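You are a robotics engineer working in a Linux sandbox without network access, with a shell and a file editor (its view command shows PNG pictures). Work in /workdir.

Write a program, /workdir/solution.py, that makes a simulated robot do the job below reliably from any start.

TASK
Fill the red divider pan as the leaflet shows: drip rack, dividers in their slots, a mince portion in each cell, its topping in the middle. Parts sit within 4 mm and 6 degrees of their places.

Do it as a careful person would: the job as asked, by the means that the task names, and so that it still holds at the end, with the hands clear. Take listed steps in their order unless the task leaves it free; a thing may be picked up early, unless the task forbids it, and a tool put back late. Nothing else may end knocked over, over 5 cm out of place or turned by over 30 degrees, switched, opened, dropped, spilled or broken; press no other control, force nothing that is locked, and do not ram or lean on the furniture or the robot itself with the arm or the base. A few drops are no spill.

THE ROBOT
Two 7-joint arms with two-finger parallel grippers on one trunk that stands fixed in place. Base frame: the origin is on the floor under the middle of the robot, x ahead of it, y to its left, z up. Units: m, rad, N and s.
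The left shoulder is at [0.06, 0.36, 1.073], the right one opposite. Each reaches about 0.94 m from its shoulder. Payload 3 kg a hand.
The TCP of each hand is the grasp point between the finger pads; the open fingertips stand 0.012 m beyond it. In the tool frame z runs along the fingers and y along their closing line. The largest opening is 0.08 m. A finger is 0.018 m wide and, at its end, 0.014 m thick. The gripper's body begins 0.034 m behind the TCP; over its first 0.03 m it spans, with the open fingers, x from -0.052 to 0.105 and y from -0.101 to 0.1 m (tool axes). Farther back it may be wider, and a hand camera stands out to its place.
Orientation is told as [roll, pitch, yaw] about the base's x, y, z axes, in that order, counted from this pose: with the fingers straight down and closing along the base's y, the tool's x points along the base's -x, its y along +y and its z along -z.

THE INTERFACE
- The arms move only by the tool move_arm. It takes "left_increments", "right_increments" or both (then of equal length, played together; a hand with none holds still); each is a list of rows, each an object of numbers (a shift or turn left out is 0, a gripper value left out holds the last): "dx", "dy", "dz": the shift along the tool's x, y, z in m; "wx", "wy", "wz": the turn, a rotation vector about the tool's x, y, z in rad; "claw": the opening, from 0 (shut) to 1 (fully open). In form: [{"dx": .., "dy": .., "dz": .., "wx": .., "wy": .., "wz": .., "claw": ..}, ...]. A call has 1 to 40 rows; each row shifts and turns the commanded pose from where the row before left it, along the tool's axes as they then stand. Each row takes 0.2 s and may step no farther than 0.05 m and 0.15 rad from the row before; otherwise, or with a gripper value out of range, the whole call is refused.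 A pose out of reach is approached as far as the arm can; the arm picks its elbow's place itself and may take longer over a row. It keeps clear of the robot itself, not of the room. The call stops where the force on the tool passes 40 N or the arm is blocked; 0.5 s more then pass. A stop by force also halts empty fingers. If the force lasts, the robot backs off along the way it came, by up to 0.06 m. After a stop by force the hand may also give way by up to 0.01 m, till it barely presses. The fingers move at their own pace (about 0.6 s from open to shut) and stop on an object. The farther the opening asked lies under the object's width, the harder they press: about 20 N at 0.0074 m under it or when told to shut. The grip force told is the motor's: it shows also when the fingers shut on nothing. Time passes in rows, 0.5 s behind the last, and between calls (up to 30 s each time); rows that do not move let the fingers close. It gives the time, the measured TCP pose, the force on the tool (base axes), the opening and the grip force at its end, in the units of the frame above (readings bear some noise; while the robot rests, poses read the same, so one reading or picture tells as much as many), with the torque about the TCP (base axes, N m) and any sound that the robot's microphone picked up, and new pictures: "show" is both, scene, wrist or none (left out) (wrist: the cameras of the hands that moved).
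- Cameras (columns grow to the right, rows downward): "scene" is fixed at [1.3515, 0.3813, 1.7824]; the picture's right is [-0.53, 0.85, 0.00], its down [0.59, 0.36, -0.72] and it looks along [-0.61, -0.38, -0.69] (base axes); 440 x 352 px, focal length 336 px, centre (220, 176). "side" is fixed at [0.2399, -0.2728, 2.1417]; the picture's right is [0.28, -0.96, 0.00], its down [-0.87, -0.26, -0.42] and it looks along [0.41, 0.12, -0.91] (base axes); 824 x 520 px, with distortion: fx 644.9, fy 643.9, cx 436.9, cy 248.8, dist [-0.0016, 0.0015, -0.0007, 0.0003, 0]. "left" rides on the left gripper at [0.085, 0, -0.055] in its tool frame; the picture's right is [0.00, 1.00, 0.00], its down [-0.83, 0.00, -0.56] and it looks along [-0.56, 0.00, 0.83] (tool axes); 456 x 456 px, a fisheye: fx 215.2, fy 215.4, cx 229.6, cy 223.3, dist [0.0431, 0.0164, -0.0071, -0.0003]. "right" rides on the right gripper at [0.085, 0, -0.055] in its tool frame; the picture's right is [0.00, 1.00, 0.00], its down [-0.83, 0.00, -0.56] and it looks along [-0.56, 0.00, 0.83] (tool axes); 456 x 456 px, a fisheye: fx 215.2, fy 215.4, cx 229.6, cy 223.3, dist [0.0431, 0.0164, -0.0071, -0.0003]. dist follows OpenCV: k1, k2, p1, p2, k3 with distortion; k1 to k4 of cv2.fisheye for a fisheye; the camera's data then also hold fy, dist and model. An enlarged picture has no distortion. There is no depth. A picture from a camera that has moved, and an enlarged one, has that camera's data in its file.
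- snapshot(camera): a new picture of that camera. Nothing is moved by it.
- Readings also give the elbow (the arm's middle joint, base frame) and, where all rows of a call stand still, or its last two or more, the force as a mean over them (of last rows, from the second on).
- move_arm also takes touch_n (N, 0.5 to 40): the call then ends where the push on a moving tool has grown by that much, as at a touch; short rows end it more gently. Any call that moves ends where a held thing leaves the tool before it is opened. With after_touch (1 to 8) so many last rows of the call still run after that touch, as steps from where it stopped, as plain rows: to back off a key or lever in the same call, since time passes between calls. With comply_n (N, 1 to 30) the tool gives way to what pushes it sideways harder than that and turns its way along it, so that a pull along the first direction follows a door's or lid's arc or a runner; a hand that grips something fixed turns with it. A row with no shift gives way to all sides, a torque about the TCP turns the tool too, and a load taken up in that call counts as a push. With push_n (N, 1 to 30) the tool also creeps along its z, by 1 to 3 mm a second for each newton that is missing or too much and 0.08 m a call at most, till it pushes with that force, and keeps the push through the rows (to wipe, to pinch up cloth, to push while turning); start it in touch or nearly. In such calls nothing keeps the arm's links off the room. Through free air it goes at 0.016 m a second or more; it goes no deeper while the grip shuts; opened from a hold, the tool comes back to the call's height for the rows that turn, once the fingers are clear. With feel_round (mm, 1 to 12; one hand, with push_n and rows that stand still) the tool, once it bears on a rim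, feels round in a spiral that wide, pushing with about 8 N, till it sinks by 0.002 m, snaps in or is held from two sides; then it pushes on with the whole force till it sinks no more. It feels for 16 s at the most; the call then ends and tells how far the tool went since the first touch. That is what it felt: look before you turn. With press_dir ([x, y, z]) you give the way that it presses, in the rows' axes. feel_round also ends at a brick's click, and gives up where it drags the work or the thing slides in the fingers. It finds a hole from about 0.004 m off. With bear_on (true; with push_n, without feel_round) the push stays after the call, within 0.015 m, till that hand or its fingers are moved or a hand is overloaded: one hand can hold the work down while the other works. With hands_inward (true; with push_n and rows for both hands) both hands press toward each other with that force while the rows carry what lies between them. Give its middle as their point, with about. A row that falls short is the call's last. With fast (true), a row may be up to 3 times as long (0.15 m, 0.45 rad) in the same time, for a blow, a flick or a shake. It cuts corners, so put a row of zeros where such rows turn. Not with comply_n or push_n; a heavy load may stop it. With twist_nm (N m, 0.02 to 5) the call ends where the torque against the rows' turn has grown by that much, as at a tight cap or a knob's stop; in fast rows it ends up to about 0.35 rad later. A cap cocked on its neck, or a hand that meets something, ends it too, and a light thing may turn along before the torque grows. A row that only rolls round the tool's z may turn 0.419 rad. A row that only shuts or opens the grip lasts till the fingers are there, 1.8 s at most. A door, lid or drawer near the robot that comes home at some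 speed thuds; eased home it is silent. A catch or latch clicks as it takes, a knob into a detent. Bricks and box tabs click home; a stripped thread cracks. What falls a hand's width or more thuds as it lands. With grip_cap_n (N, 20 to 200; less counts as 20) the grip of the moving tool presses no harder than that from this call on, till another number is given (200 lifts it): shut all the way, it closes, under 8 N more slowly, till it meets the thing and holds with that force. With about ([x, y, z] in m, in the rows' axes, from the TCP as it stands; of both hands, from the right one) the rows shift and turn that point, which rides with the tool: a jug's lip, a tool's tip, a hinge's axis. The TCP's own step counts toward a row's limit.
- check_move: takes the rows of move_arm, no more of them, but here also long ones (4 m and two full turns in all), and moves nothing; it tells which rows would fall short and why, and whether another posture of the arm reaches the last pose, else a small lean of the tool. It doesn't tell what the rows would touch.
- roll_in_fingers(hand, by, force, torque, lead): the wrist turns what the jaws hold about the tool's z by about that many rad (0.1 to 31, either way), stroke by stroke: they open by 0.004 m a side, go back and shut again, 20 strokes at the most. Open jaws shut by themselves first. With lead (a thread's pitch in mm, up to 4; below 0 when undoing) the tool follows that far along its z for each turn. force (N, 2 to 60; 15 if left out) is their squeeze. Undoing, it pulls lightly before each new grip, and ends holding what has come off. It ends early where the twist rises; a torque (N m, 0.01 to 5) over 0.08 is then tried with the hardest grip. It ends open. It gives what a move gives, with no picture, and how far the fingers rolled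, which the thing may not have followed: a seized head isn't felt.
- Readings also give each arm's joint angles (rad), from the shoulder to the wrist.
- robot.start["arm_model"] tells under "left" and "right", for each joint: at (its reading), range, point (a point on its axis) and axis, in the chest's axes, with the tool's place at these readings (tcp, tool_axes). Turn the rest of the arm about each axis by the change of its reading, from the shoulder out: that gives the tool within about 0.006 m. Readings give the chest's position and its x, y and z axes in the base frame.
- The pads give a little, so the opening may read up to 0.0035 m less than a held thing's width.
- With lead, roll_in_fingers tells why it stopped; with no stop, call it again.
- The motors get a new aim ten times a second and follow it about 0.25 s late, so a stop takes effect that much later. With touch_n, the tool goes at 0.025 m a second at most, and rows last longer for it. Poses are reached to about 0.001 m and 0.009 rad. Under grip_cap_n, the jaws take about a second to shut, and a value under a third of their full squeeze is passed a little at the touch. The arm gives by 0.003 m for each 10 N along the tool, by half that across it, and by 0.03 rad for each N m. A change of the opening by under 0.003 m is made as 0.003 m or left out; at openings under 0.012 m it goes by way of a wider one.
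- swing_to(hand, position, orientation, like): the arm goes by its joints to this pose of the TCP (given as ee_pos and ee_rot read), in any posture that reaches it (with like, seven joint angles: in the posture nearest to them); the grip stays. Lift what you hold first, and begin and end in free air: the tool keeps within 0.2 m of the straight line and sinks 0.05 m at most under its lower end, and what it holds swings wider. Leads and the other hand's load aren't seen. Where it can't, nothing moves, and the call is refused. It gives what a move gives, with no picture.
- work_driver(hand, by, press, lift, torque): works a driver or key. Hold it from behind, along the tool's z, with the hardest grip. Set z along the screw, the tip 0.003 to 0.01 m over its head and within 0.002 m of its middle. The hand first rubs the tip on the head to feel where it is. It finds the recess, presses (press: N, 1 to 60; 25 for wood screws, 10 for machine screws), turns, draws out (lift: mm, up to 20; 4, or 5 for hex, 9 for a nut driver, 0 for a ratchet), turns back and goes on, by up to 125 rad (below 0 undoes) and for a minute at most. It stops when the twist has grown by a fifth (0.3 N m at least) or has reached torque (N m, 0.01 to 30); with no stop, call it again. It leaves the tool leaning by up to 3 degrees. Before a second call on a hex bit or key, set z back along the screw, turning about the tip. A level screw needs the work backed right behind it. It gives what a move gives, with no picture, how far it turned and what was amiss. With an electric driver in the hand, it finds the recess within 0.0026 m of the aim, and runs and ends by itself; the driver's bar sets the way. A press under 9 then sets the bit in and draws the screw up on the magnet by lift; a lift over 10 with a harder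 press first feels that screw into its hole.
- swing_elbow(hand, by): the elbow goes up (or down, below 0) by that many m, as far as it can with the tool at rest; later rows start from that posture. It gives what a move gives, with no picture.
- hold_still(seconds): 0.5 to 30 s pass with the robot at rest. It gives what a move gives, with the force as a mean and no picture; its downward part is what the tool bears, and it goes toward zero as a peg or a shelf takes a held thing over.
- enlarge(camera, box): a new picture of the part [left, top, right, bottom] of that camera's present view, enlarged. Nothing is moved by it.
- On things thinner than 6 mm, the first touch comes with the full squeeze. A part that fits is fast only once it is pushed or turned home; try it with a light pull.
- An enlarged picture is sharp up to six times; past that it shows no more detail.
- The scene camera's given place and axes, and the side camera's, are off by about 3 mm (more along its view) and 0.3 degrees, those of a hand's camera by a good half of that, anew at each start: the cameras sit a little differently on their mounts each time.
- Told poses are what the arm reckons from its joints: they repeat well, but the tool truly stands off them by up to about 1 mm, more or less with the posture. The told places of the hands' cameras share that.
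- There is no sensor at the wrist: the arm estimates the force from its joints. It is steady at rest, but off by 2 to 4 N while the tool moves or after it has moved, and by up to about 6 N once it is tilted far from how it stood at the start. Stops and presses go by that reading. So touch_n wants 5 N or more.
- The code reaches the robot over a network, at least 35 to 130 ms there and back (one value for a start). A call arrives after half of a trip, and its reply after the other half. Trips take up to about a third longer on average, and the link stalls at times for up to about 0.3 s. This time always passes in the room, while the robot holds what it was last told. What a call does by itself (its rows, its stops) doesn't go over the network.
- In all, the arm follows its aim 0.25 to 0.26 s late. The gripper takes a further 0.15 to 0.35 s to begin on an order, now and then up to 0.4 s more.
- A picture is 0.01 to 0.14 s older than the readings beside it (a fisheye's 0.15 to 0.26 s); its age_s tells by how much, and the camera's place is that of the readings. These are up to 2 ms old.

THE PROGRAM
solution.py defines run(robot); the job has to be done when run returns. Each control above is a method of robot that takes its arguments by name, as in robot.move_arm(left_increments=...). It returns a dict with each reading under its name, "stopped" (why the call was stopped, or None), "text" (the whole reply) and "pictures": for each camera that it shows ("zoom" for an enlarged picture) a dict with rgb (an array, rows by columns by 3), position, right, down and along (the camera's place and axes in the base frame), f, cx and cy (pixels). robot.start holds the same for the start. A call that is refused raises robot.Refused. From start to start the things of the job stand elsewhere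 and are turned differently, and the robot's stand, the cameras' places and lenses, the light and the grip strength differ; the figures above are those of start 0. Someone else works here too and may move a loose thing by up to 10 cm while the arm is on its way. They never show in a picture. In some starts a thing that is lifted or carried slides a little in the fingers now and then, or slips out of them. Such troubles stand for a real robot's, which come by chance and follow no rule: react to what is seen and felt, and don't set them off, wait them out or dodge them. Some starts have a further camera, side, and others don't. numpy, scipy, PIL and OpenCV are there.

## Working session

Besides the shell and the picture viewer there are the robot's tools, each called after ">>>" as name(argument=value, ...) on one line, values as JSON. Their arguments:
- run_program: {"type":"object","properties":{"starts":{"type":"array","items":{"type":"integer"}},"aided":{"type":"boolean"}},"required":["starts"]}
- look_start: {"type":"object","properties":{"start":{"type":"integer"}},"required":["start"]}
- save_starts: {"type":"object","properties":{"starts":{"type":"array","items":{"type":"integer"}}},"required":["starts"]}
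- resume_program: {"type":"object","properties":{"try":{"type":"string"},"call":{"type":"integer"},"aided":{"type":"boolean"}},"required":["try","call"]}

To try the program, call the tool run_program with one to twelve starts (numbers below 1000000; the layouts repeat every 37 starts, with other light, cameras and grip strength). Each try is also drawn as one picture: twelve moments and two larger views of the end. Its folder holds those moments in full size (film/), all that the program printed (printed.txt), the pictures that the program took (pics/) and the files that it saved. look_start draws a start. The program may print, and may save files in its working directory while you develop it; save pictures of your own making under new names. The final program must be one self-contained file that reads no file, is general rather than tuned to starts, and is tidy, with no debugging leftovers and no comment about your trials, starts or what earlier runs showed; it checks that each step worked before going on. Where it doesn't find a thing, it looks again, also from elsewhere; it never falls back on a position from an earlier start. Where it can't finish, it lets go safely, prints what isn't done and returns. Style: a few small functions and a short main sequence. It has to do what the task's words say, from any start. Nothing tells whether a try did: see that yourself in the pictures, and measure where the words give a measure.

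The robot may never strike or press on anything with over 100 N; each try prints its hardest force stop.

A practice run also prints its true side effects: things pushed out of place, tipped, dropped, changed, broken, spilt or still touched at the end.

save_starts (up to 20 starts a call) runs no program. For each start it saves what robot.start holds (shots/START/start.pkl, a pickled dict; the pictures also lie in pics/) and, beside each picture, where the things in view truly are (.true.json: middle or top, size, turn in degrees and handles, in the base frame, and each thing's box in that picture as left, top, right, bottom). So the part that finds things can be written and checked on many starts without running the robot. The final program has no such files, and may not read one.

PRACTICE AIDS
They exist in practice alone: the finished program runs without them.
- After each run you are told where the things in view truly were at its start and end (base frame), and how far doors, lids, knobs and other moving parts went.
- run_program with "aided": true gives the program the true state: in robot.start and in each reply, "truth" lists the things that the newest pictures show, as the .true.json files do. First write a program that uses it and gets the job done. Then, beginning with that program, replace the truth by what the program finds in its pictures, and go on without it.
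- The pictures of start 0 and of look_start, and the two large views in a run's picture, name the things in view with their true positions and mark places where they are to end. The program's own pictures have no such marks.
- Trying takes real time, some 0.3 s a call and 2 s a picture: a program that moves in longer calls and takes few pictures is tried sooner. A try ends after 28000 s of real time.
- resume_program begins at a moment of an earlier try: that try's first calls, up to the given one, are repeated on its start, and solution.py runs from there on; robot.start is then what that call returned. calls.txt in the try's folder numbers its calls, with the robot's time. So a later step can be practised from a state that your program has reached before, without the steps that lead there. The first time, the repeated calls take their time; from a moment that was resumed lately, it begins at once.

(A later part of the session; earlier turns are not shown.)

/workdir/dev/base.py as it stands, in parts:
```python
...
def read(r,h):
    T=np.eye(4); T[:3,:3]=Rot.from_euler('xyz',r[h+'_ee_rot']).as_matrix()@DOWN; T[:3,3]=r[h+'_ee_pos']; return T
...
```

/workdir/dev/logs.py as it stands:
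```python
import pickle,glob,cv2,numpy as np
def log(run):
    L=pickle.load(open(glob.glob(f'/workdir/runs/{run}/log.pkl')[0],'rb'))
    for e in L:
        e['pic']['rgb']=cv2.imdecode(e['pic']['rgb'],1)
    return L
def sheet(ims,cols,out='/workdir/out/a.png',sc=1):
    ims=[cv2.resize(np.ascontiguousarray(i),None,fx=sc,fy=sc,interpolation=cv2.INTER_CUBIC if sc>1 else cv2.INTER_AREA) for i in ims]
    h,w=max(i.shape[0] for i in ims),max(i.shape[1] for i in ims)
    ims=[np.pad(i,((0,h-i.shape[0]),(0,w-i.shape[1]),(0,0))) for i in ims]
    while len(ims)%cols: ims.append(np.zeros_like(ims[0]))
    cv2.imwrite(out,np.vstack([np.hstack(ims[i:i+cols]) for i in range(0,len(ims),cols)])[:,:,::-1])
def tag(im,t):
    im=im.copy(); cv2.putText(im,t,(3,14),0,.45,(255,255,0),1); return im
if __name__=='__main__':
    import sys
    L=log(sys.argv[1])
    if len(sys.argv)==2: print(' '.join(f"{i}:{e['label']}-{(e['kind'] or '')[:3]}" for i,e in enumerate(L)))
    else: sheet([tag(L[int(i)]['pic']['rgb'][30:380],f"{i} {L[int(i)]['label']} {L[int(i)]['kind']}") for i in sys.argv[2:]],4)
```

>>> run_program(starts=[2,4,7,9,12,14,15,17,21,27,31,36], aided=true)

```text
start 2: the program ran to its end; ended at 491 s after 264 calls; force stops 0; side effects: lp mince0 broken; picture: runs/012_start2/film.png
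truly, at the start (base frame, m): red divider pan middle [0.69, 0.085, 0.953], turned -90.0 degrees; drip rack middle [0.744, 0.389, 0.964], turned -109.0 degrees; pan divider middle [0.623, 0.415, 0.946], turned -90.0 degrees; pan divider middle [0.623, 0.28, 0.946], turned -90.0 degrees; pan divider middle [0.58, 0.35, 0.946], turned -90.0 degrees; mince portion middle [0.715, -0.102, 0.943], turned -88.0 degrees; onion slice middle [0.591, -0.174, 0.927], turned 150.0 degrees; mince portion middle [0.715, -0.178, 0.943], turned -93.0 degrees; green pepper ring middle [0.548, -0.018, 0.924], turned -159.0 degrees; mince portion middle [0.715, -0.254, 0.943], turned -89.0 degrees; boiled egg slice middle [0.573, -0.315, 0.927], turned -95.0 degrees; mince portion middle [0.715, -0.33, 0.943], turned -91.0 degrees; orange pepper ring middle [0.57, 0.057, 0.927], turned -86.0 degrees; long yellow board middle [0.665, 0.06, 0.922], turned -90.0 degrees; trivet middle [0.625, -0.53, 0.919], turned -85.0 degrees
truly, at the end (base frame, m): red divider pan middle [0.69, 0.093, 0.953], turned -91.0 degrees; drip rack middle [0.689, 0.094, 0.968], turned -91.0 degrees; pan divider middle [0.691, 0.146, 0.959], turned -1.0 degrees; pan divider middle [0.688, 0.037, 0.959], turned -1.0 degrees; pan divider middle [0.689, 0.092, 0.959], turned -1.0 degrees; mince portion middle [0.685, 0.011, 0.955], turned -88.0 degrees; onion slice middle [0.691, 0.175, 0.982], turned 150.0 degrees; mince portion middle [0.687, 0.065, 0.956], turned -92.0 degrees; green pepper ring middle [0.691, 0.12, 0.982], turned -93.0 degrees; mince portion middle [0.692, 0.175, 0.956], turned -90.0 degrees; boiled egg slice middle [0.69, 0.066, 0.982], turned -61.0 degrees; mince portion middle [0.689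, 0.119, 0.956], turned -92.0 degrees; orange pepper ring middle [0.689, 0.01, 0.98], turned -17.0 degrees; long yellow board middle [0.665, 0.06, 0.922], turned -90.0 degrees; wooden spatula middle [0.94, -0.26, 0.916], turned -6.0 degrees
truly, parts that move: right base cupboard door turns from 0 (shut) to 108 (open) degrees: 0 at the start, 0 to 0 on the way, 0 at the end
not done ('mince', -1.5, 0.013)

start 4: the program ran to its end; ended at 491 s after 264 calls; force stops 0; side effects: none; picture: runs/012_start4/film.png
truly, at the start (base frame, m): red divider pan middle [0.566, 0.032, 0.953], turned 178.0 degrees; drip rack middle [0.615, 0.36, 0.964], turned -90.0 degrees; pan divider middle [0.523, 0.415, 0.946], turned -90.0 degrees; pan divider middle [0.523, 0.28, 0.946], turned -90.0 degrees; pan divider middle [0.48, 0.35, 0.946], turned -90.0 degrees; mince portion middle [0.615, -0.102, 0.943], turned -88.0 degrees; onion slice middle [0.505, -0.254, 0.927], turned -90.0 degrees; mince portion middle [0.56, -0.18, 0.943], turned 107.0 degrees; green pepper ring middle [0.486, -0.068, 0.927], turned 12.0 degrees; mince portion middle [0.615, -0.254, 0.943], turned -89.0 degrees; boiled egg slice middle [0.461, -0.33, 0.927], turned 38.0 degrees; mince portion middle [0.615, -0.33, 0.943], turned -91.0 degrees; orange pepper ring middle [0.44, -0.199, 0.922], turned -82.0 degrees; long yellow board middle [0.565, 0.06, 0.922], turned -90.0 degrees; trivet middle [0.525, -0.53, 0.919], turned -85.0 degrees; wooden spatula middle [0.84, -0.26, 0.916], turned -6.0 degrees
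truly, at the end (base frame, m): red divider pan middle [0.566, 0.032, 0.953], turned 178.0 degrees; drip rack middle [0.567, 0.032, 0.968], turned 178.0 degrees; pan divider middle [0.512, 0.033, 0.959], turned -92.0 degrees; pan divider middle [0.621, 0.031, 0.959], turned -92.0 degrees; pan divider middle [0.567, 0.032, 0.959], turned -92.0 degrees; mince portion middle [0.486, 0.035, 0.956], turned -2.0 degrees; onion slice middle [0.483, 0.034, 0.982], turned 8.0 degrees; mince portion middle [0.541, 0.033, 0.956], turned 178.0 degrees; green pepper ring middle [0.539, 0.035, 0.982], turned 103.0 degrees; mince portion middle [0.596, 0.031, 0.956], turned -2.0 degrees; boiled egg slice middle [0.594, 0.03, 0.982], turned -11.0 degrees; mince portion middle [0.648, 0.029, 0.956], turned -2.0 degrees; orange pepper ring middle [0.649, 0.029, 0.982], turned -92.0 degrees; long yellow board middle [0.565, 0.06, 0.922], turned -90.0 degrees; wooden spatula middle [0.84, -0.26, 0.916], turned -6.0 degrees; bamboo lid middle [0.818, 0.403, 1.014], turned -85.0 degrees
truly, parts that move: top drawer slides from 0 (shut) to 475 (open) mm: 0 at the start, 0 to 0 on the way, 0 at the end

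start 7: the program ran to its end; ended at 509 s after 272 calls; force stops 0; side effects: none; picture: runs/012_start7/film.png
truly, at the start (base frame, m): red divider pan middle [0.71, 0.235, 0.953], turned 150.0 degrees; drip rack middle [0.812, 0.558, 0.961], turned -98.0 degrees; pan divider middle [0.673, 0.565, 0.946], turned -90.0 degrees; pan divider middle [0.673, 0.43, 0.946], turned -90.0 degrees; pan divider middle [0.63, 0.5, 0.946], turned -90.0 degrees; mince portion middle [0.765, 0.048, 0.943], turned -88.0 degrees; onion slice middle [0.598, -0.093, 0.924], turned -49.0 degrees; mince portion middle [0.765, -0.028, 0.943], turned -93.0 degrees; green pepper ring middle [0.613, 0.028, 0.927], turned -101.0 degrees; mince portion middle [0.765, -0.104, 0.943], turned -89.0 degrees; boiled egg slice middle [0.65, -0.215, 0.925], turned 81.0 degrees; mince portion middle [0.765, -0.18, 0.943], turned -91.0 degrees; orange pepper ring middle [0.662, -0.097, 0.927], turned -87.0 degrees; trivet middle [0.675, -0.38, 0.919], turned -85.0 degrees; long yellow board middle [0.715, 0.21, 0.922], turned -90.0 degrees; meatloaf leaflet middle [0.874, -0.455, 1.043], turned -90.0 degrees
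truly, at the end (base frame, m): red divider pan middle [0.71, 0.235, 0.953], turned 150.0 degrees; drip rack middle [0.709, 0.236, 0.968], turned 150.0 degrees; pan divider middle [0.662, 0.262, 0.959], turned -120.0 degrees; pan divider middle [0.756, 0.207, 0.959], turned -120.0 degrees; pan divider middle [0.709, 0.235, 0.959], turned -120.0 degrees; mince portion middle [0.733, 0.221, 0.956], turned 150.0 degrees; onion slice middle [0.639, 0.276, 0.982], turned 79.0 degrees; mince portion middle [0.687, 0.248, 0.956], turned 150.0 degrees; green pepper ring middle [0.685, 0.249, 0.982], turned -60.0 degrees; mince portion middle [0.638, 0.276, 0.956], turned -30.0 degrees; boiled egg slice middle [0.734, 0.222, 0.982], turned -120.0 degrees; mince portion middle [0.635, -0.039, 0.943], turned -42.0 degrees; orange pepper ring middle [0.78, 0.193, 0.94], turned -30.0 degrees; long yellow board middle [0.715, 0.21, 0.922], turned -90.0 degrees; wooden spatula middle [0.99, -0.11, 0.916], turned -6.0 degrees
truly, parts that move: top drawer slides from 0 (shut) to 475 (open) mm: 0 at the start, 0 to 0 on the way, 0 at the end
not done ('mince', -1.5, 0.013)
not done ('orange pepper', -1.5, 0.0545)

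start 9: the program ran to its end; ended at 710 s after 368 calls; force stops 0; side effects: none; picture: runs/012_start9/film.png
truly, at the start (base frame, m): red divider pan middle [0.72, 0.202, 0.953], turned 2.0 degrees; drip rack middle [0.765, 0.46, 0.964], turned -90.0 degrees; pan divider middle [0.673, 0.515, 0.946], turned -90.0 degrees; pan divider middle [0.673, 0.38, 0.946], turned -90.0 degrees; pan divider middle [0.63, 0.45, 0.946], turned -90.0 degrees; mince portion middle [0.82, 0.036, 0.943], turned -11.0 degrees; onion slice middle [0.606, -0.127, 0.927], turned 134.0 degrees; mince portion middle [0.765, -0.078, 0.943], turned -93.0 degrees; green pepper ring middle [0.625, 0.042, 0.927], turned -72.0 degrees; mince portion middle [0.745, -0.158, 0.943], turned -95.0 degrees; boiled egg slice middle [0.673, -0.272, 0.923], turned -43.0 degrees; mince portion middle [0.765, -0.23, 0.943], turned -91.0 degrees; orange pepper ring middle [0.595, -0.044, 0.923], turned -90.0 degrees; long yellow board middle [0.715, 0.16, 0.922], turned -90.0 degrees
truly, at the end (base frame, m): red divider pan middle [0.72, 0.202, 0.953], turned 2.0 degrees; drip rack middle [0.72, 0.203, 0.968], turned -178.0 degrees; pan divider middle [0.774, 0.204, 0.959], turned -88.0 degrees; pan divider middle [0.666, 0.201, 0.959], turned -88.0 degrees; pan divider middle [0.719, 0.203, 0.959], turned -88.0 degrees; mince portion middle [0.645, 0.199, 1.0], turned 2.0 degrees; onion slice middle [0.802, 0.204, 0.982], turned -133.0 degrees; mince portion middle [0.801, 0.205, 0.956], turned -178.0 degrees; green pepper ring middle [0.747, 0.203, 0.982], turned -7.0 degrees; mince portion middle [0.746, 0.204, 0.956], turned 3.0 degrees; boiled egg slice middle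 [0.694, 0.202, 0.982], turned -168.0 degrees; mince portion middle [0.691, 0.202, 0.956], turned 2.0 degrees; orange pepper ring middle [0.627, 0.2, 1.024], turned -180.0 degrees; long yellow board middle [0.715, 0.16, 0.922], turned -90.0 degrees; wooden spatula middle [0.99, -0.16, 0.916], turned -6.0 degrees
not done ('mince', -1.5, 0.013)
not done ('orange pepper', -1.5, 0.0545)

start 12: the program ran to its end; ended at 700 s after 365 calls; force stops 0; side effects: none; picture: runs/012_start12/film.png
truly, at the start (base frame, m): red divider pan middle [0.64, 0.085, 0.953], turned -90.0 degrees; drip rack middle [0.693, 0.412, 0.961], turned 72.0 degrees; pan divider middle [0.573, 0.415, 0.946], turned -90.0 degrees; pan divider middle [0.573, 0.28, 0.946], turned -90.0 degrees; pan divider middle [0.53, 0.35, 0.946], turned -90.0 degrees; mince portion middle [0.665, -0.102, 0.943], turned -88.0 degrees; onion slice middle [0.507, 0.046, 0.927], turned 42.0 degrees; mince portion middle [0.665, -0.178, 0.943], turned -93.0 degrees; green pepper ring middle [0.567, -0.128, 0.927], turned -156.0 degrees; mince portion middle [0.717, -0.267, 0.943], turned 148.0 degrees; boiled egg slice middle [0.5, -0.324, 0.925], turned 36.0 degrees; mince portion middle [0.611, -0.326, 0.943], turned -94.0 degrees; orange pepper ring middle [0.542, -0.199, 0.927], turned 168.0 degrees; long yellow board middle [0.615, 0.06, 0.922], turned -90.0 degrees; trivet middle [0.575, -0.53, 0.919], turned -85.0 degrees
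truly, at the end (base frame, m): red divider pan middle [0.64, 0.078, 0.953], turned -90.0 degrees; drip rack middle [0.639, 0.076, 0.968], turned 90.0 degrees; pan divider middle [0.64, 0.133, 0.959], turned 0.0 degrees; pan divider middle [0.64, 0.023, 0.959], turned 0.0 degrees; pan divider middle [0.641, 0.078, 0.959], turned 0.0 degrees; mince portion middle [0.653, -0.004, 0.977], turned 90.0 degrees; onion slice middle [0.507, 0.045, 0.927], turned 43.0 degrees; mince portion middle [0.64, 0.049, 0.956], turned -90.0 degrees; green pepper ring middle [0.64, 0.105, 0.982], turned -135.0 degrees; mince portion middle [0.645, 0.103, 0.956], turned 90.0 degrees; boiled egg slice middle [0.499, -0.324, 0.925], turned 36.0 degrees; mince portion middle [0.638, 0.158, 0.956], turned -90.0 degrees; orange pepper ring middle [0.6, 0.001, 0.954], turned 82.0 degrees; long yellow board middle [0.615, 0.06, 0.922], turned -90.0 degrees; wooden spatula middle [0.89, -0.26, 0.916], turned -6.0 degrees
not done ('mince', -1.5, 0.013)
not done ('onion', 1.5, 0.0545)
not done ('egg', -0.5, 0.0545)
not done ('orange pepper', -1.5, 0.0545)

start 14: the program ran to its end; ended at 556 s after 288 calls; force stops 0; side effects: none; picture: runs/012_start14/film.png
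truly, at the start (base frame, m): red divider pan middle [0.815, 0.11, 0.953], turned -92.0 degrees; drip rack middle [0.836, 0.42, 0.961], turned -85.0 degrees; pan divider middle [0.723, 0.415, 0.946], turned -90.0 degrees; pan divider middle [0.723, 0.28, 0.946], turned -90.0 degrees; pan divider middle [0.68, 0.35, 0.946], turned -90.0 degrees; mince portion middle [0.661, 0.064, 0.943], turned -161.0 degrees; onion slice middle [0.668, -0.243, 0.927], turned 86.0 degrees; mince portion middle [0.838, -0.097, 0.943], turned 82.0 degrees; green pepper ring middle [0.747, -0.102, 0.927], turned 111.0 degrees; mince portion middle [0.815, -0.254, 0.943], turned -89.0 degrees; boiled egg slice middle [0.725, -0.251, 0.927], turned 176.0 degrees; mince portion middle [0.815, -0.33, 0.943], turned -91.0 degrees; orange pepper ring middle [0.672, -0.028, 0.927], turned -107.0 degrees; long yellow board middle [0.765, 0.06, 0.922], turned -90.0 degrees
truly, at the end (base frame, m): red divider pan middle [0.815, 0.11, 0.953], turned -92.0 degrees; drip rack middle [0.815, 0.111, 0.968], turned -92.0 degrees; pan divider middle [0.816, 0.164, 0.959], turned -2.0 degrees; pan divider middle [0.814, 0.055, 0.959], turned -2.0 degrees; pan divider middle [0.815, 0.109, 0.959], turned -2.0 degrees; mince portion middle [0.818, 0.196, 0.956], turned -93.0 degrees; onion slice middle [0.819, 0.192, 0.982], turned 43.0 degrees; mince portion middle [0.813, 0.035, 1.0], turned 88.0 degrees; green pepper ring middle [0.817, 0.137, 0.982], turned 88.0 degrees; mince portion middle [0.816, 0.137, 0.956], turned -92.0 degrees; boiled egg slice middle [0.813, 0.083, 0.982], turned 25.0 degrees; mince portion middle [0.815, 0.082, 0.956], turned -92.0 degrees; orange pepper ring middle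 [0.813, 0.014, 1.023], turned -108.0 degrees; long yellow board middle [0.765, 0.06, 0.922], turned -90.0 degrees; wooden spatula middle [1.04, -0.26, 0.916], turned -6.0 degrees
not done ('mince', -1.5, 0.013)
not done ('orange pepper', -1.5, 0.0545)

start 15: the program ran to its end; ended at 701 s after 346 calls; force stops 0; side effects: none; picture: runs/012_start15/film.png
truly, at the start (base frame, m): red divider pan middle [0.773, 0.186, 0.953], turned 5.0 degrees; drip rack middle [0.815, 0.51, 0.964], turned -90.0 degrees; pan divider middle [0.723, 0.565, 0.946], turned -90.0 degrees; pan divider middle [0.723, 0.43, 0.946], turned -90.0 degrees; pan divider middle [0.68, 0.5, 0.946], turned -90.0 degrees; mince portion middle [0.815, 0.048, 0.943], turned -88.0 degrees; onion slice middle [0.705, -0.104, 0.927], turned -90.0 degrees; mince portion middle [0.815, -0.028, 0.943], turned -93.0 degrees; green pepper ring middle [0.705, 0.048, 0.927], turned -90.0 degrees; mince portion middle [0.815, -0.104, 0.943], turned -89.0 degrees; boiled egg slice middle [0.68, -0.214, 0.926], turned 81.0 degrees; mince portion middle [0.815, -0.18, 0.943], turned -91.0 degrees; orange pepper ring middle [0.641, -0.1, 0.922], turned -56.0 degrees; long yellow board middle [0.765, 0.21, 0.922], turned -90.0 degrees
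truly, at the end (base frame, m): red divider pan middle [0.773, 0.186, 0.953], turned 5.0 degrees; drip rack middle [0.775, 0.186, 0.968], turned -175.0 degrees; pan divider middle [0.828, 0.19, 0.959], turned -85.0 degrees; pan divider middle [0.719, 0.182, 0.959], turned -85.0 degrees; pan divider middle [0.773, 0.186, 0.959], turned -85.0 degrees; mince portion middle [0.801, 0.188, 0.956], turned -176.0 degrees; onion slice middle [0.855, 0.193, 1.024], turned -56.0 degrees; mince portion middle [0.744, 0.183, 0.956], turned -175.0 degrees; green pepper ring middle [0.8, 0.188, 0.982], turned 170.0 degrees; mince portion middle [0.858, 0.193, 0.956], turned 4.0 degrees; boiled egg slice middle [0.745, 0.183, 0.982], turned -158.0 degrees; mince portion middle [0.854, 0.194, 0.998], turned 4.0 degrees; orange pepper ring middle [0.69, 0.178, 0.94], turned -23.0 degrees; long yellow board middle [0.765, 0.21, 0.922], turned -90.0 degrees; wooden spatula middle [1.04, -0.11, 0.916], turned -6.0 degrees; trivet middle [0.725, -0.38, 0.919], turned -85.0 degrees
truly, parts that move: top drawer slides from 0 (shut) to 475 (open) mm: 0 at the start, 0 to 0 on the way, 0 at the end
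not done ('mince', -1.5, 0.013)
not done ('onion', 1.5, 0.0545)
not done ('orange pepper', -1.5, 0.0545)

start 17: the program ran to its end; ended at 607 s after 308 calls; force stops 0; side effects: none; picture: runs/012_start17/film.png
truly, at the start (base frame, m): red divider pan middle [0.79, 0.135, 0.953], turned -90.0 degrees; drip rack middle [0.815, 0.41, 0.964], turned -90.0 degrees; pan divider middle [0.723, 0.465, 0.946], turned -90.0 degrees; pan divider middle [0.723, 0.33, 0.946], turned -90.0 degrees; pan divider middle [0.68, 0.4, 0.946], turned -90.0 degrees; mince portion middle [0.668, 0.117, 0.943], turned 106.0 degrees; onion slice middle [0.735, -0.195, 0.927], turned 58.0 degrees; mince portion middle [0.841, -0.068, 0.943], turned 14.0 degrees; green pepper ring middle [0.651, 0.24, 0.926], turned 145.0 degrees; mince portion middle [0.886, -0.195, 0.942], turned 3.0 degrees; boiled egg slice middle [0.69, -0.263, 0.927], turned -87.0 degrees; mince portion middle [0.815, -0.28, 0.943], turned -91.0 degrees; orange pepper ring middle [0.682, -0.127, 0.927], turned -157.0 degrees; trivet middle [0.725, -0.48, 0.919], turned -85.0 degrees; long yellow board middle [0.765, 0.11, 0.922], turned -90.0 degrees
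truly, at the end (base frame, m): red divider pan middle [0.79, 0.135, 0.953], turned -90.0 degrees; drip rack middle [0.79, 0.136, 0.968], turned -90.0 degrees; pan divider middle [0.79, 0.189, 0.959], turned 0.0 degrees; pan divider middle [0.79, 0.08, 0.959], turned 0.0 degrees; pan divider middle [0.79, 0.135, 0.959], turned 0.0 degrees; mince portion middle [0.79, 0.216, 0.956], turned 90.0 degrees; onion slice middle [0.789, 0.217, 0.982], turned -180.0 degrees; mince portion middle [0.789, 0.106, 0.956], turned -85.0 degrees; green pepper ring middle [0.79, 0.163, 0.982], turned -132.0 degrees; mince portion middle [0.783, 0.094, 1.004], turned 93.0 degrees; boiled egg slice middle [0.783, 0.132, 1.005], turned -148.0 degrees; mince portion middle [0.79, 0.162, 0.956], turned 90.0 degrees; orange pepper ring middle [0.783, 0.039, 0.955], turned -178.0 degrees; long yellow board middle [0.765, 0.11, 0.922], turned -90.0 degrees; wooden spatula middle [1.041, -0.21, 0.916], turned -6.0 degrees
truly, parts that move: oven door turns from 0 (shut) to 88 (open) degrees: 0 at the start, 0 to 0 on the way, 0 at the end; top drawer slides from 0 (shut) to 475 (open) mm: 0 at the start, 0 to 0 on the way, 0 at the end
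not done ('mince', -1.5, 0.013)
not done ('egg', -0.5, 0.0545)
not done ('orange pepper', -1.5, 0.0545)

start 21: the program ran to its end; ended at 618 s after 325 calls; force stops 0; side effects: none; picture: runs/012_start21/film.png
truly, at the start (base frame, m): red divider pan middle [0.768, 0.041, 0.953], turned 4.0 degrees; drip rack middle [0.815, 0.36, 0.964], turned -90.0 degrees; pan divider middle [0.723, 0.415, 0.946], turned -90.0 degrees; pan divider middle [0.723, 0.28, 0.946], turned -90.0 degrees; pan divider middle [0.68, 0.35, 0.946], turned -90.0 degrees; mince portion middle [0.737, 0.172, 0.943], turned 97.0 degrees; onion slice middle [0.644, -0.072, 0.923], turned -96.0 degrees; mince portion middle [0.815, -0.178, 0.943], turned -93.0 degrees; green pepper ring middle [0.662, -0.255, 0.927], turned 114.0 degrees; mince portion middle [0.815, -0.254, 0.943], turned -89.0 degrees; boiled egg slice middle [0.67, -0.372, 0.923], turned -128.0 degrees; mince portion middle [0.832, -0.32, 0.943], turned -89.0 degrees; orange pepper ring middle [0.707, -0.152, 0.927], turned -105.0 degrees; long yellow board middle [0.765, 0.06, 0.922], turned -90.0 degrees; trivet middle [0.725, -0.53, 0.919], turned -85.0 degrees
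truly, at the end (base frame, m): red divider pan middle [0.769, 0.041, 0.953], turned 4.0 degrees; drip rack middle [0.769, 0.041, 0.968], turned -176.0 degrees; pan divider middle [0.822, 0.045, 0.959], turned -86.0 degrees; pan divider middle [0.714, 0.038, 0.959], turned -86.0 degrees; pan divider middle [0.768, 0.042, 0.959], turned -86.0 degrees; mince portion middle [0.849, 0.047, 0.956], turned 4.0 degrees; onion slice middle [0.852, 0.046, 0.982], turned 64.0 degrees; mince portion middle [0.793, 0.048, 0.956], turned 5.0 degrees; green pepper ring middle [0.797, 0.043, 0.982], turned -99.0 degrees; mince portion middle [0.688, 0.039, 0.958], turned 105.0 degrees; boiled egg slice middle [0.741, 0.039, 0.982], turned -41.0 degrees; mince portion middle [0.739, 0.039, 0.956], turned -176.0 degrees; orange pepper ring middle [0.686, 0.035, 0.987], turned -161.0 degrees; long yellow board middle [0.765, 0.06, 0.922], turned -90.0 degrees; wooden spatula middle [1.04, -0.26, 0.916], turned -6.0 degrees
truly, parts that move: right base cupboard door turns from 0 (shut) to 108 (open) degrees: 0 at the start, 0 to 0 on the way, 0 at the end; top drawer slides from 0 (shut) to 475 (open) mm: 0 at the start, 0 to 0 on the way, 0 at the end
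not done ('mince', 0.5, 0.013)
not done ('mince', -1.5, 0.013)

start 27: the program ran to its end; ended at 590 s after 285 calls; force stops 0; side effects: none; picture: runs/012_start27/film.png
truly, at the start (base frame, m): red divider pan middle [0.74, 0.235, 0.953], turned -90.0 degrees; drip rack middle [0.765, 0.51, 0.964], turned -90.0 degrees; pan divider middle [0.673, 0.565, 0.946], turned -90.0 degrees; pan divider middle [0.673, 0.43, 0.946], turned -90.0 degrees; pan divider middle [0.63, 0.5, 0.946], turned -90.0 degrees; mince portion middle [0.736, 0.022, 0.943], turned 173.0 degrees; onion slice middle [0.606, -0.113, 0.927], turned 142.0 degrees; mince portion middle [0.827, -0.078, 0.943], turned -111.0 degrees; green pepper ring middle [0.838, -0.154, 0.922], turned -24.0 degrees; mince portion middle [0.709, -0.104, 0.943], turned 98.0 degrees; boiled egg slice middle [0.624, -0.202, 0.927], turned 116.0 degrees; mince portion middle [0.711, -0.224, 0.94], turned 35.0 degrees; orange pepper ring middle [0.839, 0.048, 0.922], turned -149.0 degrees; trivet middle [0.675, -0.38, 0.919], turned -85.0 degrees; long yellow board middle [0.715, 0.21, 0.922], turned -90.0 degrees
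truly, at the end (base frame, m): red divider pan middle [0.74, 0.233, 0.953], turned -90.0 degrees; drip rack middle [0.74, 0.231, 0.968], turned -90.0 degrees; pan divider middle [0.74, 0.287, 0.959], turned 0.0 degrees; pan divider middle [0.741, 0.179, 0.959], turned 0.0 degrees; pan divider middle [0.74, 0.233, 0.959], turned 0.0 degrees; mince portion middle [0.74, 0.258, 0.956], turned -90.0 degrees; onion slice middle [0.74, 0.315, 0.982], turned 135.0 degrees; mince portion middle [0.739, 0.204, 0.956], turned -90.0 degrees; green pepper ring middle [0.739, 0.26, 0.982], turned 0.0 degrees; mince portion middle [0.74, 0.312, 0.956], turned 90.0 degrees; boiled egg slice middle [0.74, 0.206, 0.982], turned 91.0 degrees; mince portion middle [0.746, 0.152, 0.956], turned 84.0 degrees; orange pepper ring middle [0.74, 0.151, 0.982], turned 118.0 degrees; long yellow board middle [0.715, 0.21, 0.922], turned -90.0 degrees; wooden spatula middle [0.99, -0.11, 0.916], turned -6.0 degrees
truly, parts that move: top drawer slides from 0 (shut) to 475 (open) mm: 0 at the start, 0 to 0 on the way, 0 at the end
not done ('mince', -1.5, 0.013)

start 31: the program ran to its end; ended at 478 s after 256 calls; force stops 0; side effects: none; picture: runs/012_start31/film.png
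truly, at the start (base frame, m): red divider pan middle [0.68, 0.138, 0.953], turned -30.0 degrees; drip rack middle [0.715, 0.41, 0.964], turned -90.0 degrees; pan divider middle [0.623, 0.465, 0.946], turned -90.0 degrees; pan divider middle [0.623, 0.33, 0.946], turned -90.0 degrees; pan divider middle [0.58, 0.4, 0.946], turned -90.0 degrees; mince portion middle [0.583, -0.042, 0.943], turned 158.0 degrees; onion slice middle [0.541, -0.154, 0.922], turned -33.0 degrees; mince portion middle [0.785, -0.082, 0.941], turned -134.0 degrees; green pepper ring middle [0.629, -0.205, 0.927], turned -115.0 degrees; mince portion middle [0.715, -0.204, 0.943], turned -89.0 degrees; boiled egg slice middle [0.67, -0.021, 0.927], turned 89.0 degrees; mince portion middle [0.67, -0.325, 0.94], turned -16.0 degrees; orange pepper ring middle [0.605, -0.128, 0.927], turned -90.0 degrees; long yellow board middle [0.665, 0.11, 0.922], turned -90.0 degrees; trivet middle [0.625, -0.48, 0.919], turned -85.0 degrees
truly, at the end (base frame, m): red divider pan middle [0.662, 0.133, 0.953], turned -24.0 degrees; drip rack middle [0.661, 0.133, 0.968], turned 157.0 degrees; pan divider middle [0.612, 0.154, 0.959], turned -114.0 degrees; pan divider middle [0.711, 0.11, 0.959], turned -114.0 degrees; pan divider middle [0.662, 0.133, 0.959], turned -113.0 degrees; mince portion middle [0.587, 0.165, 0.956], turned 155.0 degrees; onion slice middle [0.605, 0.191, 0.982], turned 1.0 degrees; mince portion middle [0.727, 0.085, 0.979], turned -25.0 degrees; green pepper ring middle [0.636, 0.145, 0.982], turned -130.0 degrees; mince portion middle [0.639, 0.145, 0.956], turned -23.0 degrees; boiled egg slice middle [0.688, 0.122, 0.982], turned 141.0 degrees; mince portion middle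 [0.687, 0.123, 0.956], turned 152.0 degrees; orange pepper ring middle [0.763, 0.138, 0.954], turned -22.0 degrees; long yellow board middle [0.665, 0.11, 0.922], turned -90.0 degrees; wooden spatula middle [0.94, -0.21, 0.916], turned -6.0 degrees
not done ('mince', -1.5, 0.013)
not done ('orange pepper', -1.5, 0.0545)

start 36: the program ran to its end; ended at 458 s after 247 calls; force stops 0; side effects: none; picture: runs/012_start36/film.png
truly, at the start (base frame, m): red divider pan middle [0.69, 0.235, 0.953], turned -90.0 degrees; drip rack middle [0.715, 0.51, 0.964], turned -90.0 degrees; pan divider middle [0.623, 0.565, 0.946], turned -90.0 degrees; pan divider middle [0.623, 0.43, 0.946], turned -90.0 degrees; pan divider middle [0.58, 0.5, 0.946], turned -90.0 degrees; mince portion middle [0.794, 0.028, 0.938], turned 167.0 degrees; onion slice middle [0.577, -0.066, 0.927], turned 155.0 degrees; mince portion middle [0.68, -0.024, 0.943], turned 87.0 degrees; green pepper ring middle [0.564, 0.134, 0.927], turned 84.0 degrees; mince portion middle [0.715, -0.104, 0.943], turned -89.0 degrees; boiled egg slice middle [0.561, -0.195, 0.927], turned 30.0 degrees; mince portion middle [0.715, -0.18, 0.943], turned -91.0 degrees; orange pepper ring middle [0.564, 0.005, 0.927], turned 100.0 degrees; trivet middle [0.625, -0.38, 0.919], turned -85.0 degrees; long yellow board middle [0.665, 0.21, 0.922], turned -90.0 degrees
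truly, at the end (base frame, m): red divider pan middle [0.69, 0.234, 0.953], turned -90.0 degrees; drip rack middle [0.689, 0.233, 0.968], turned -90.0 degrees; pan divider middle [0.69, 0.289, 0.959], turned 0.0 degrees; pan divider middle [0.69, 0.18, 0.959], turned 0.0 degrees; pan divider middle [0.69, 0.234, 0.959], turned 0.0 degrees; mince portion middle [0.696, 0.151, 0.956], turned 98.0 degrees; onion slice middle [0.69, 0.318, 0.982], turned 150.0 degrees; mince portion middle [0.691, 0.314, 0.956], turned 90.0 degrees; green pepper ring middle [0.689, 0.262, 0.982], turned 18.0 degrees; mince portion middle [0.69, 0.26, 0.956], turned -90.0 degrees; boiled egg slice middle [0.69, 0.207, 0.982], turned 30.0 degrees; mince portion middle [0.689, 0.206, 0.956], turned -90.0 degrees; orange pepper ring middle [0.69, 0.152, 0.982], turned 90.0 degrees; long yellow board middle [0.665, 0.21, 0.922], turned -90.0 degrees; wooden spatula middle [0.94, -0.11, 0.916], turned -6.0 degrees
truly, parts that move: dial turns from 0 (shut) to 355 (open) degrees: 0 at the start, 0 to 0 on the way, 0 at the end; top drawer slides from 0 (shut) to 475 (open) mm: 0 at the start, 0 to 0 on the way, 0 at the end
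not done ('mince', -1.5, 0.013)
```

```bash
cd /workdir; for d in runs/012*; do echo "== $d"; grep -v "^grip\|^closed\|^down.*short -\?[0-3]\.\|^PUT [a-z ]* -\?[0-9.]* \[ *-\?[01]\.[0-9]* *-\?[01]\.[0-9]* *-\?[01]\.[0-9]* *\] \[ *-\?[01]\. *-\?[01]\. *-\?[01]\.\]" $d/notes.txt | sed 's/stopped in row//; s/the force on the tool changed by as much as was asked.*/TOUCH/' | cut -c1-150; done
```

```text
== runs/012_start12
STOP 0.097  10 (right hand): the held thing left the tool; the commanded pose is now the measured one [ 0.6677 -0.0202  1.0744]
lost None 0.0446 0.0
NOW mince [  66. -131.   40.] [-0. 21. 15.]
SLID mince [ 0.  -3.2  0.1] 26 0.0467
SLID mince [0.1 0.6 0.2] 26 0.0467
PUT mince 0.5 [ 6.  -2.5  0. ] [-0.  0. -2.] t 235.4
STOP 0.07  1 (right hand): TOUCH
lost None 0.0456 7.6
NOW mince [  7. -49.  67.] [-0. 57.  0.]
SLID mince [-0.5 -1.3 -1.5] 64 0.0502
SLID mince [ 0.3  0.4 -0.4] 62 0.05
MOVED mince [-1. -4. 26.]
PUT mince -1.5 [-0.8 -4.5 26.2] [-0. 41. -1.] t 344.7
NOW pan [25. 18. -0.] [-0.  0.  0.]
no route mince 111.10026807103404
take failed  1 (left hand): the held thing left the tool; the commanded pose is now the measured one 0.0343 26.0
take failed None 0.0378 0.1
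take failed None 0.0378 0.0
take failed None 0.0378 0.1
take failed None 0.0378 0.1
take failed None 0.0378 0.2
take failed None 0.0378 0.1
take failed None 0.0378 0.0
MOVED orange pepper [-35.   6. -22.]
PUT orange pepper -1.5 [-34.5   5.5 -22.5] [ -0. -90.   7.] t 670.8
no route orange pepper 168.52447158641812
cpu 47.030785249
== runs/012_start14
PUT mince 1.5 [-0.   4.6  0. ] [-0.  0. -1.] t 171.9
SLID mince [ 4.3 -0.2  0.1] 0 0.0465
STOP 0.07  1 (right hand): TOUCH
lost None 0.0465 8.0
NOW mince [ 30. -24.  68.] [-0. 61. -2.]
no route mince inf
MOVED egg [-11. -52.   0.]
PUT egg -0.5 [-1.1  0.4  0. ] [-0.  0. -3.] t 497.5
MOVED orange pepper [ -1. -14.  42.]
PUT orange pepper -1.5 [ -1.  -13.6  41.5] [-1. 25. -1.] t 525.9
no route orange pepper 163.4805929543752
cpu 42.840111068
== runs/012_start15
MOVED rack [-12. -63.   0.]
SLID mince [ 0.3  0.5 -4.4] 1 0.0454
STOP 0.097  11 (left hand): the held thing left the tool; the commanded pose is now the measured one [0.8545 0.1935 1.0609]
lost None 0.0441 0.0
NOW mince [ 69. -18.  58.] [ -0.  45. -85.]
SLID mince [-0.2 -1.   0.4] 4 0.0456
SLID mince [-0.   0.4 -0.5] 4 0.0456
PUT mince 1.5 [0.5 3.8 0. ] [-0.  0. -1.] t 327.6
no route mince inf
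MOVED onion [-0.  1. 42.]
PUT onion 1.5 [-0.8 -0.1 42. ] [-0.  0.  2.] t 422.7
NOW mince [ 89. -16.  55.] [ -0.   0. -86.]
take failed  2 (left hand): the held thing left the tool; the commanded pose is now the measured one 0.0382 4.0
take failed  1 (left hand): the held thing left the tool; the commanded pose is now the measured one 0.0347 25.6
MOVED onion [-0.  1. 42.]
PUT onion 1.5 [-0.8 -0.1 42. ] [-0.  0. -1.] t 540.3
PUT egg -0.5 [ 0.5 -0.7  0. ] [-0.  0.  2.] t 629.8
MOVED orange pepper [ -1.  -1. -42.]
PUT orange pepper -1.5 [  0.7  -0.9 -42. ] [-0.  0.  2.] t 667.5
no route orange pepper 109.59490217940832
cpu 46.597133143
== runs/012_start17
SLID mince [ 4.  -0.6 -3.2] 4 0.0465
SLID mince [-0.8 -0.2  0.2] 4 0.0465
PUT mince -0.5 [-2.  -0.5  0. ] [-0.  0.  5.] t 276.1
take failed  3 (right hand): the held thing left the tool; the commanded pose is now the measured one 0.044 0.1
NOW mince [ 133. -295.   -2.] [-0. 14. 64.]
SLID mince [ 4.4 -2.5  1. ] 17 0.0472
STOP 0.07  1 (right hand): TOUCH
lost None 0.0472 8.0
NOW mince [  8. -49.  66.] [-0. 56.  0.]
no route mince inf
SLID onion [-0.3 -0.6  1.2] 3 0.039
SLID onion [ 0.9 -0.2 -0.8] 3 0.039
take failed  3 (left hand): the held thing left the tool; the commanded pose is now the measured one 0.038 1.8
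NOW green pepper [-114.  133.   -3.] [ -0. -29.  67.]
PUT green pepper 0.5 [ 0.  -0.5  0. ] [-0.  0.  3.] t 458.9
take failed None 0.0372 0.1
SLID egg [0.3 0.1 3. ] 21 0.0392
STOP 0.07  1 (left hand): TOUCH
lost None 0.0392 4.6
NOW mince [ -2. -16.  90.] [ -0. 111.   3.]
NOW egg [13. 22. 81.] [ -0.  67. -58.]
no route egg inf
MOVED orange pepper [-12. -14. -19.]
PUT orange pepper -1.5 [-12.1 -13.5 -19.4] [ -0. 112.   2.] t 576.7
no route orange pepper inf
cpu 40.602391917
== runs/012_start2
take failed  1 (right hand): the held thing left the tool; the commanded pose is now the measured one 0.0442 0.7
PUT mince -0.5 [0.  2.5 0. ] [-0.  0.  0.] t 265.0
SLID mince [-3.8 -0.8 -0. ] 1 0.0476
STOP 0.07  1 (right hand): TOUCH
lost None 0.0472 12.3
NOW mince [  4. -50.  65.] [-0. 56.  0.]
take failed None 0.0554 38.1
NOW pan [25. 33. -0.] [-0.  0. -1.]
NOW mince [ 19. -49.  12.] [-0.  4.  2.]
no route mince 159.55701229872145
PUT green pepper 0.5 [ 0.5 -0.5  0. ] [-0.  0. -2.] t 408.3
PUT orange pepper -1.5 [ 0.4 -0.5 -2. ] [-0.  0. -1.] t 474.7
cpu 35.892432819
== runs/012_start21
take failed  2 (left hand): the held thing left the tool; the commanded pose is now the measured one 0.0441 0.1
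NOW mince [-24. 103.  -0.] [-0.  0. -1.]
SLID mince [-0.4 -0.8  1.1] 4 0.0461
SLID mince [-0.8 -0.7 -1.8] 3 0.0461
STOP 0.07  1 (left hand): the held thing left the tool; the commanded pose is now the measured one [0.7968 0.0436 1.0356]
lost None 0.0441 0.1
NOW mince [ 28. -12.  13.] [ -0.   0. -85.]
SLID mince [ 0.6 -3.4 -0.3] 22 0.0473
SLID mince [-0.5  0.3 -0. ] 22 0.0473
down mince short 5.7 drop 0  the force on the tool changed by as much as was a
take failed  2 (left hand): the held thing left the tool; the commanded pose is now the measured one 0.0439 0.0
STOP 0.07  1 (right hand): TOUCH
lost None 0.0457 4.6
NOW mince [-56. -21.  36.] [ -0. -90.  14.]
no route mince 126.81054105031713
PUT green pepper 0.5 [-0.   0.6  0. ] [-0.  0.  2.] t 538.2
PUT orange pepper -1.5 [ 0.2 -0.7  5. ] [-0.  0. -0.] t 600.8
cpu 46.89803486
== runs/012_start27
down rack short 37.3 drop 0 the force on the tool changed by as much as was as
SLID mince [ 0.3 -0.2  0.6] 5 0.0458
STOP 0.07  1 (right hand): TOUCH
lost None 0.0455 7.3
NOW mince [  5. -49.  65.] [-0. 56.  0.]
take failed  3 (left hand): the held thing left the tool; the commanded pose is now the measured one 0.0449 0.1
NOW mince [ 31. -58.  13.] [-0.  0. -6.]
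no route mince 136.4801218180885
take failed  2 (left hand): the held thing left the tool; the commanded pose is now the measured one 0.0361 25.0
SLID onion [-0.5 -0.7  0.8] 35 0.0382
down onion short 8.2 drop 1 the force on the tool changed by as much as was as
PUT orange pepper -1.5 [0.  0.5 0. ] [-0.  0. -2.] t 576.0
cpu 57.735272158
== runs/012_start31
SLID mince [-0.4  0.2 -2.1] 4 0.0458
SLID mince [-0.8 -0.3  0. ] 4 0.0458
PUT mince -0.5 [0.2 1.1 0. ] [-0.  0. -5.] t 230.5
STOP 0.07  1 (left hand): TOUCH
lost None 0.0455 7.1
NOW mince [61. -9. 67.] [-0. 59. 60.]
MOVED pan [-7.  5.  0.]
SLID mince [-19.9  -8.4 -61. ] 50 0.0447
lost None 0.0447 0.1
NOW mince [ 50. -22.  44.] [-0. 50. 58.]
no route mince 142.99916933028464
down onion short 16.2 drop 0 the force on the tool changed by as much as was as
PUT onion 1.5 [6.1 0.5 0. ] [-0.  0.  2.] t 364.1
MOVED pan [-11. -10.   0.]
MOVED orange pepper [ 20.  39. -22.]
PUT orange pepper -1.5 [ 43.4  -2.7 -22.5] [82. 37.  2.] t 450.9
NOW divider [-53.  44.  12.] [-0.  0. 66.]
NOW mince [-78.  55.  13.] [-0.  0. 65.]
NOW mince [ 46. -25.  43.] [-0. 49. 65.]
no route orange pepper inf
cpu 32.811621951
== runs/012_start36
SLID mince [ 3.9 -0.1 -2. ] 5 0.0461
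STOP 0.07  1 (right hand): TOUCH
lost None 0.0461 8.5
NOW mince [  9. -49.  65.] [-0. 55.  0.]
take failed None 0.0439 0.1
NOW mince [ 31. -60.  13.] [-0.  0.  8.]
no route mince 132.17684458554805
PUT green pepper 0.5 [-1.   0.5  0. ] [-0.  0.  3.] t 386.4
cpu 35.614563497
== runs/012_start4
PUT onion 1.5 [-0.9  0.5  0. ] [-0.  0. -5.] t 311.8
PUT green pepper 0.5 [ 2.1 -0.4  0. ] [-0.  0. -0.] t 343.4
PUT egg -0.5 [-1.  -0.6  0. ] [-0.  0.  6.] t 376.9
take failed  3 (left hand): the held thing left the tool; the commanded pose is now the measured one 0.037 0.0
NOW orange pepper [-130. -261.  -12.] [-0.  0.  0.]
take failed  2 (right hand): the held thing left the tool; the commanded pose is now the measured one 0.0384 5.7
cpu 34.17833981
== runs/012_start7
STOP 0.097  10 (right hand): the held thing left the tool; the commanded pose is now the measured one [0.7189 0.0674 1.0756]
lost None 0.0439 0.0
NOW mince [  58. -155.   -0.] [-0.  0. -4.]
NOW mince [ -85. -246.   42.] [-0. -0.  0.]
no route mince inf
PUT onion 1.5 [ 0.  -0.5  0. ] [-0.  0.  4.] t 315.5
take failed  1 (left hand): the held thing left the tool; the commanded pose is now the measured one 0.0364 18.9
NOW mince [ -80. -249.   42.] [-0. -0.  0.]
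MOVED orange pepper [ -1.  -1. -42.]
PUT orange pepper -1.5 [ -1.4   0.9 -42. ] [-0.  0. -0.] t 479.4
no route orange pepper 116.83819475405447
cpu 35.717053269
== runs/012_start9
MOVED mince [-69.  16.   0.]
SLID mince [ 0.   1.2 -2.8] 0 0.0456
take failed  3 (right hand): the held thing left the tool; the commanded pose is now the measured one 0.0541 0.1
STOP 0.07  1 (right hand): TOUCH
lost None 0.0458 6.3
NOW mince [-51.  39.  67.] [ -0. -59. -88.]
no route mince 142.98847793021034
PUT green pepper 0.5 [-0.1 -0.5  0. ] [-0.  0.  6.] t 454.2
PUT egg -0.5 [-0.9  1.5  0. ] [-0.  0. -5.] t 532.2
SLID orange pepper [0.6 0.1 2.8] 4 0.0358
SLID orange pepper [-0.2  0.  -0. ] 4 0.0358
MOVED orange pepper [-8. -1. 43.]
PUT orange pepper -1.5 [ 0.8 -8.2 42.6] [26. -1. -3.] t 559.3
take failed  3 (left hand): the held thing left the tool; the commanded pose is now the measured one 0.0374 4.6
MOVED orange pepper [-7.  1. 43.]
PUT orange pepper -1.5 [-1.1 -7.  42.6] [27. -1. -3.] t 635.4
MOVED orange pepper [-8.  1. 43.]
PUT orange pepper -1.5 [-1.2 -8.  42.6] [27. -1. -2.] t 681.0
cpu 47.220588061
```

```bash
cd /workdir; python - <<'E'
import glob,re
for d in sorted(glob.glob('runs/012*')):
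    L=open(d+'/notes.txt').read().splitlines(); o=[]; g=''
    for i,l in enumerate(L):
        if l.startswith('grip'):
            m=re.match(r'grip (.*) (left|right) (\S+) \[(.*)\]',l); r=list(map(float,m[4].split())); g=m[1][:3]+m[2][0].upper()+f'{(r[0]**2+r[1]**2)**.5*57:.0f}'
        if l.startswith('closed'):
            a=l.split(); n=L[i+1]
            res='!lift' if 'left the tool' in n and n.startswith('take') else '!none' if n.startswith('take') else ''
            for k in L[i+1:i+4]:
                if k.startswith('grip'): break
                if k.startswith('STOP') and 'left the tool' in k: res='!drop'
                elif k.startswith('SLID') and not res: res='~'
            if g[:3] not in('div','rac') or res or g[:3]=='rac': o.append(f'{g}:{float(a[1])*1e3:.1f}/{a[2]}{res}')
    print(d[-2:],' '.join(o))
E
python dev/logs.py 012_start12 | tr ' ' '\n' | grep -i "oni\|egg" | head -8 | tr '\n' ' '
```

```text
12 racL2:7.8/42.3 minR10:45.6/6.1 minR10:45.6/5.1!drop minR12:46.7/11.5~ minR0:45.9/5.1 minR30:45.6/6.7 minL26:50.2/36.3~ oniL0:37.3/34.5!lift oniL0:37.8/0.1!none oniL0:37.8/0.0!none oniL0:37.8/0.1!none greR0:38.6/4.1 eggL14:37.8/0.1!none eggL14:37.8/0.2!none eggL14:37.8/0.1!none eggL14:37.8/0.0!none oraR0:36.7/6.9
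14 racL30:7.9/43.7 minL10:45.5/5.2 minR10:45.5/6.6 minL10:45.5/5.0 minR40:45.5/5.8 minR20:46.5/8.5~ oniL30:38.6/3.1 greL20:38.0/1.3 eggR0:38.9/6.7 eggL20:39.3/5.9 oraL20:37.6/2.6
15 racL0:7.8/37.0 minR10:45.6/6.3~ minL20:45.7/6.5!drop minR10:45.7/5.4 minL20:45.6/5.8~ minL20:45.7/4.8 minL20:43.2/31.0 oniL20:38.4/4.8 oniL20:38.2/4.9!lift oniL20:37.8/18.3!lift oniL20:36.6/6.0 greL10:35.2/27.1 eggR6:39.0/9.6 oraL14:38.4/4.5
17 racL10:7.9/24.9 minL0:45.9/4.5 minR0:45.9/4.7 minL0:45.6/5.1 minR40:47.3/8.3~ minR38:47.7/9.0!lift minR41:47.3/9.0~ oniL30:39.0/2.9~ greL15:38.3/9.5!lift greL20:37.4/8.5 eggL40:37.2/0.1!none eggL40:39.2/5.2~ oraL10:38.7/5.2
t2 racL0:7.8/38.2 minR20:45.6/6.6 minR10:45.8/4.6 minR10:44.2/0.7!lift minR10:45.6/5.9 minR0:47.9/14.9~ minL20:55.4/38.1!none oniL0:38.6/3.8 greL20:38.2/1.9 eggR0:38.9/9.4 oraR0:37.1/6.7
21 racL10:7.9/26.8 minL0:45.7/4.5!lift minL0:45.7/4.4 minL40:46.1/3.5~ minR10:45.7/4.7 minL20:45.7/5.0!drop minR25:47.3/7.4~ minL20:45.7/5.1!lift minL20:45.7/4.9 minR10:45.7/4.7 oniL10:38.9/2.1 greR20:39.1/3.3 eggR13:39.4/4.4 oraR0:38.9/4.7
27 racL0:7.8/30.6 minL20:45.5/6.3 minL10:45.5/7.1 minL39:45.5/6.5 minR20:45.8/5.5~ minL20:45.8/8.9!lift oniL0:38.2/5.7!lift oniL0:38.2/5.7~ greR12:35.9/23.7 greL0:38.9/5.0 eggL10:39.1/8.1 oraL18:38.4/3.7
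31 racL0:7.8/35.9 minL0:45.5/5.8 minR10:45.5/5.3 minR6:46.4/12.0~ minL30:45.5/6.9 minL8:44.9/1.1~ oniL13:38.3/6.6 greL10:38.6/4.0 eggL10:38.9/9.8 oraL0:36.8/6.4
36 racL0:7.9/33.5 minL0:45.7/5.1 minL10:45.7/6.1 minL30:45.4/7.0 minR34:46.4/9.4~ minL25:43.9/0.1!none oniL0:36.0/27.1 greL0:36.7/5.7 eggL0:38.9/8.1 oraL0:36.7/5.7
t4 racL0:7.8/35.7 minR0:45.6/5.1 minR0:45.4/6.7 minR0:45.8/5.3 minR0:43.5/31.4 oniL0:38.4/4.9 greL10:38.0/1.9 eggR10:39.3/7.4 oraL13:37.8/2.6!lift oraR0:38.0/12.3!lift oraR0:38.4/7.5
t7 racL2:7.9/22.9 minL30:45.9/4.4 minR30:45.9/4.5!drop minL20:45.7/5.4 minL10:46.3/3.7 oniL19:38.9/4.0 greL0:37.8/8.4!lift greL0:36.4/19.3 eggR15:39.1/6.7 eggL0:39.4/4.7 oraL0:38.0/1.1
t9 racL0:7.8/35.8 minL10:45.6/5.5 minR0:45.6/6.0~ minL0:43.4/31.4 minR30:45.3/7.4 minR40:45.3/8.3!lift minR40:45.6/5.5 oniL0:38.1/6.8 greL0:38.4/6.4 eggR7:38.9/9.8 eggL10:39.0/9.6 oraL16:35.8/28.9~ oraL20:38.2/8.1!lift oraL20:36.8/6.2 oraL19:38.4/6.4
57:hover-oni 58:pre-oni 61:hover-oni 62:pre-oni 65:hover-oni 66:pre-oni 69:hover-oni 70:pre-oni 
```

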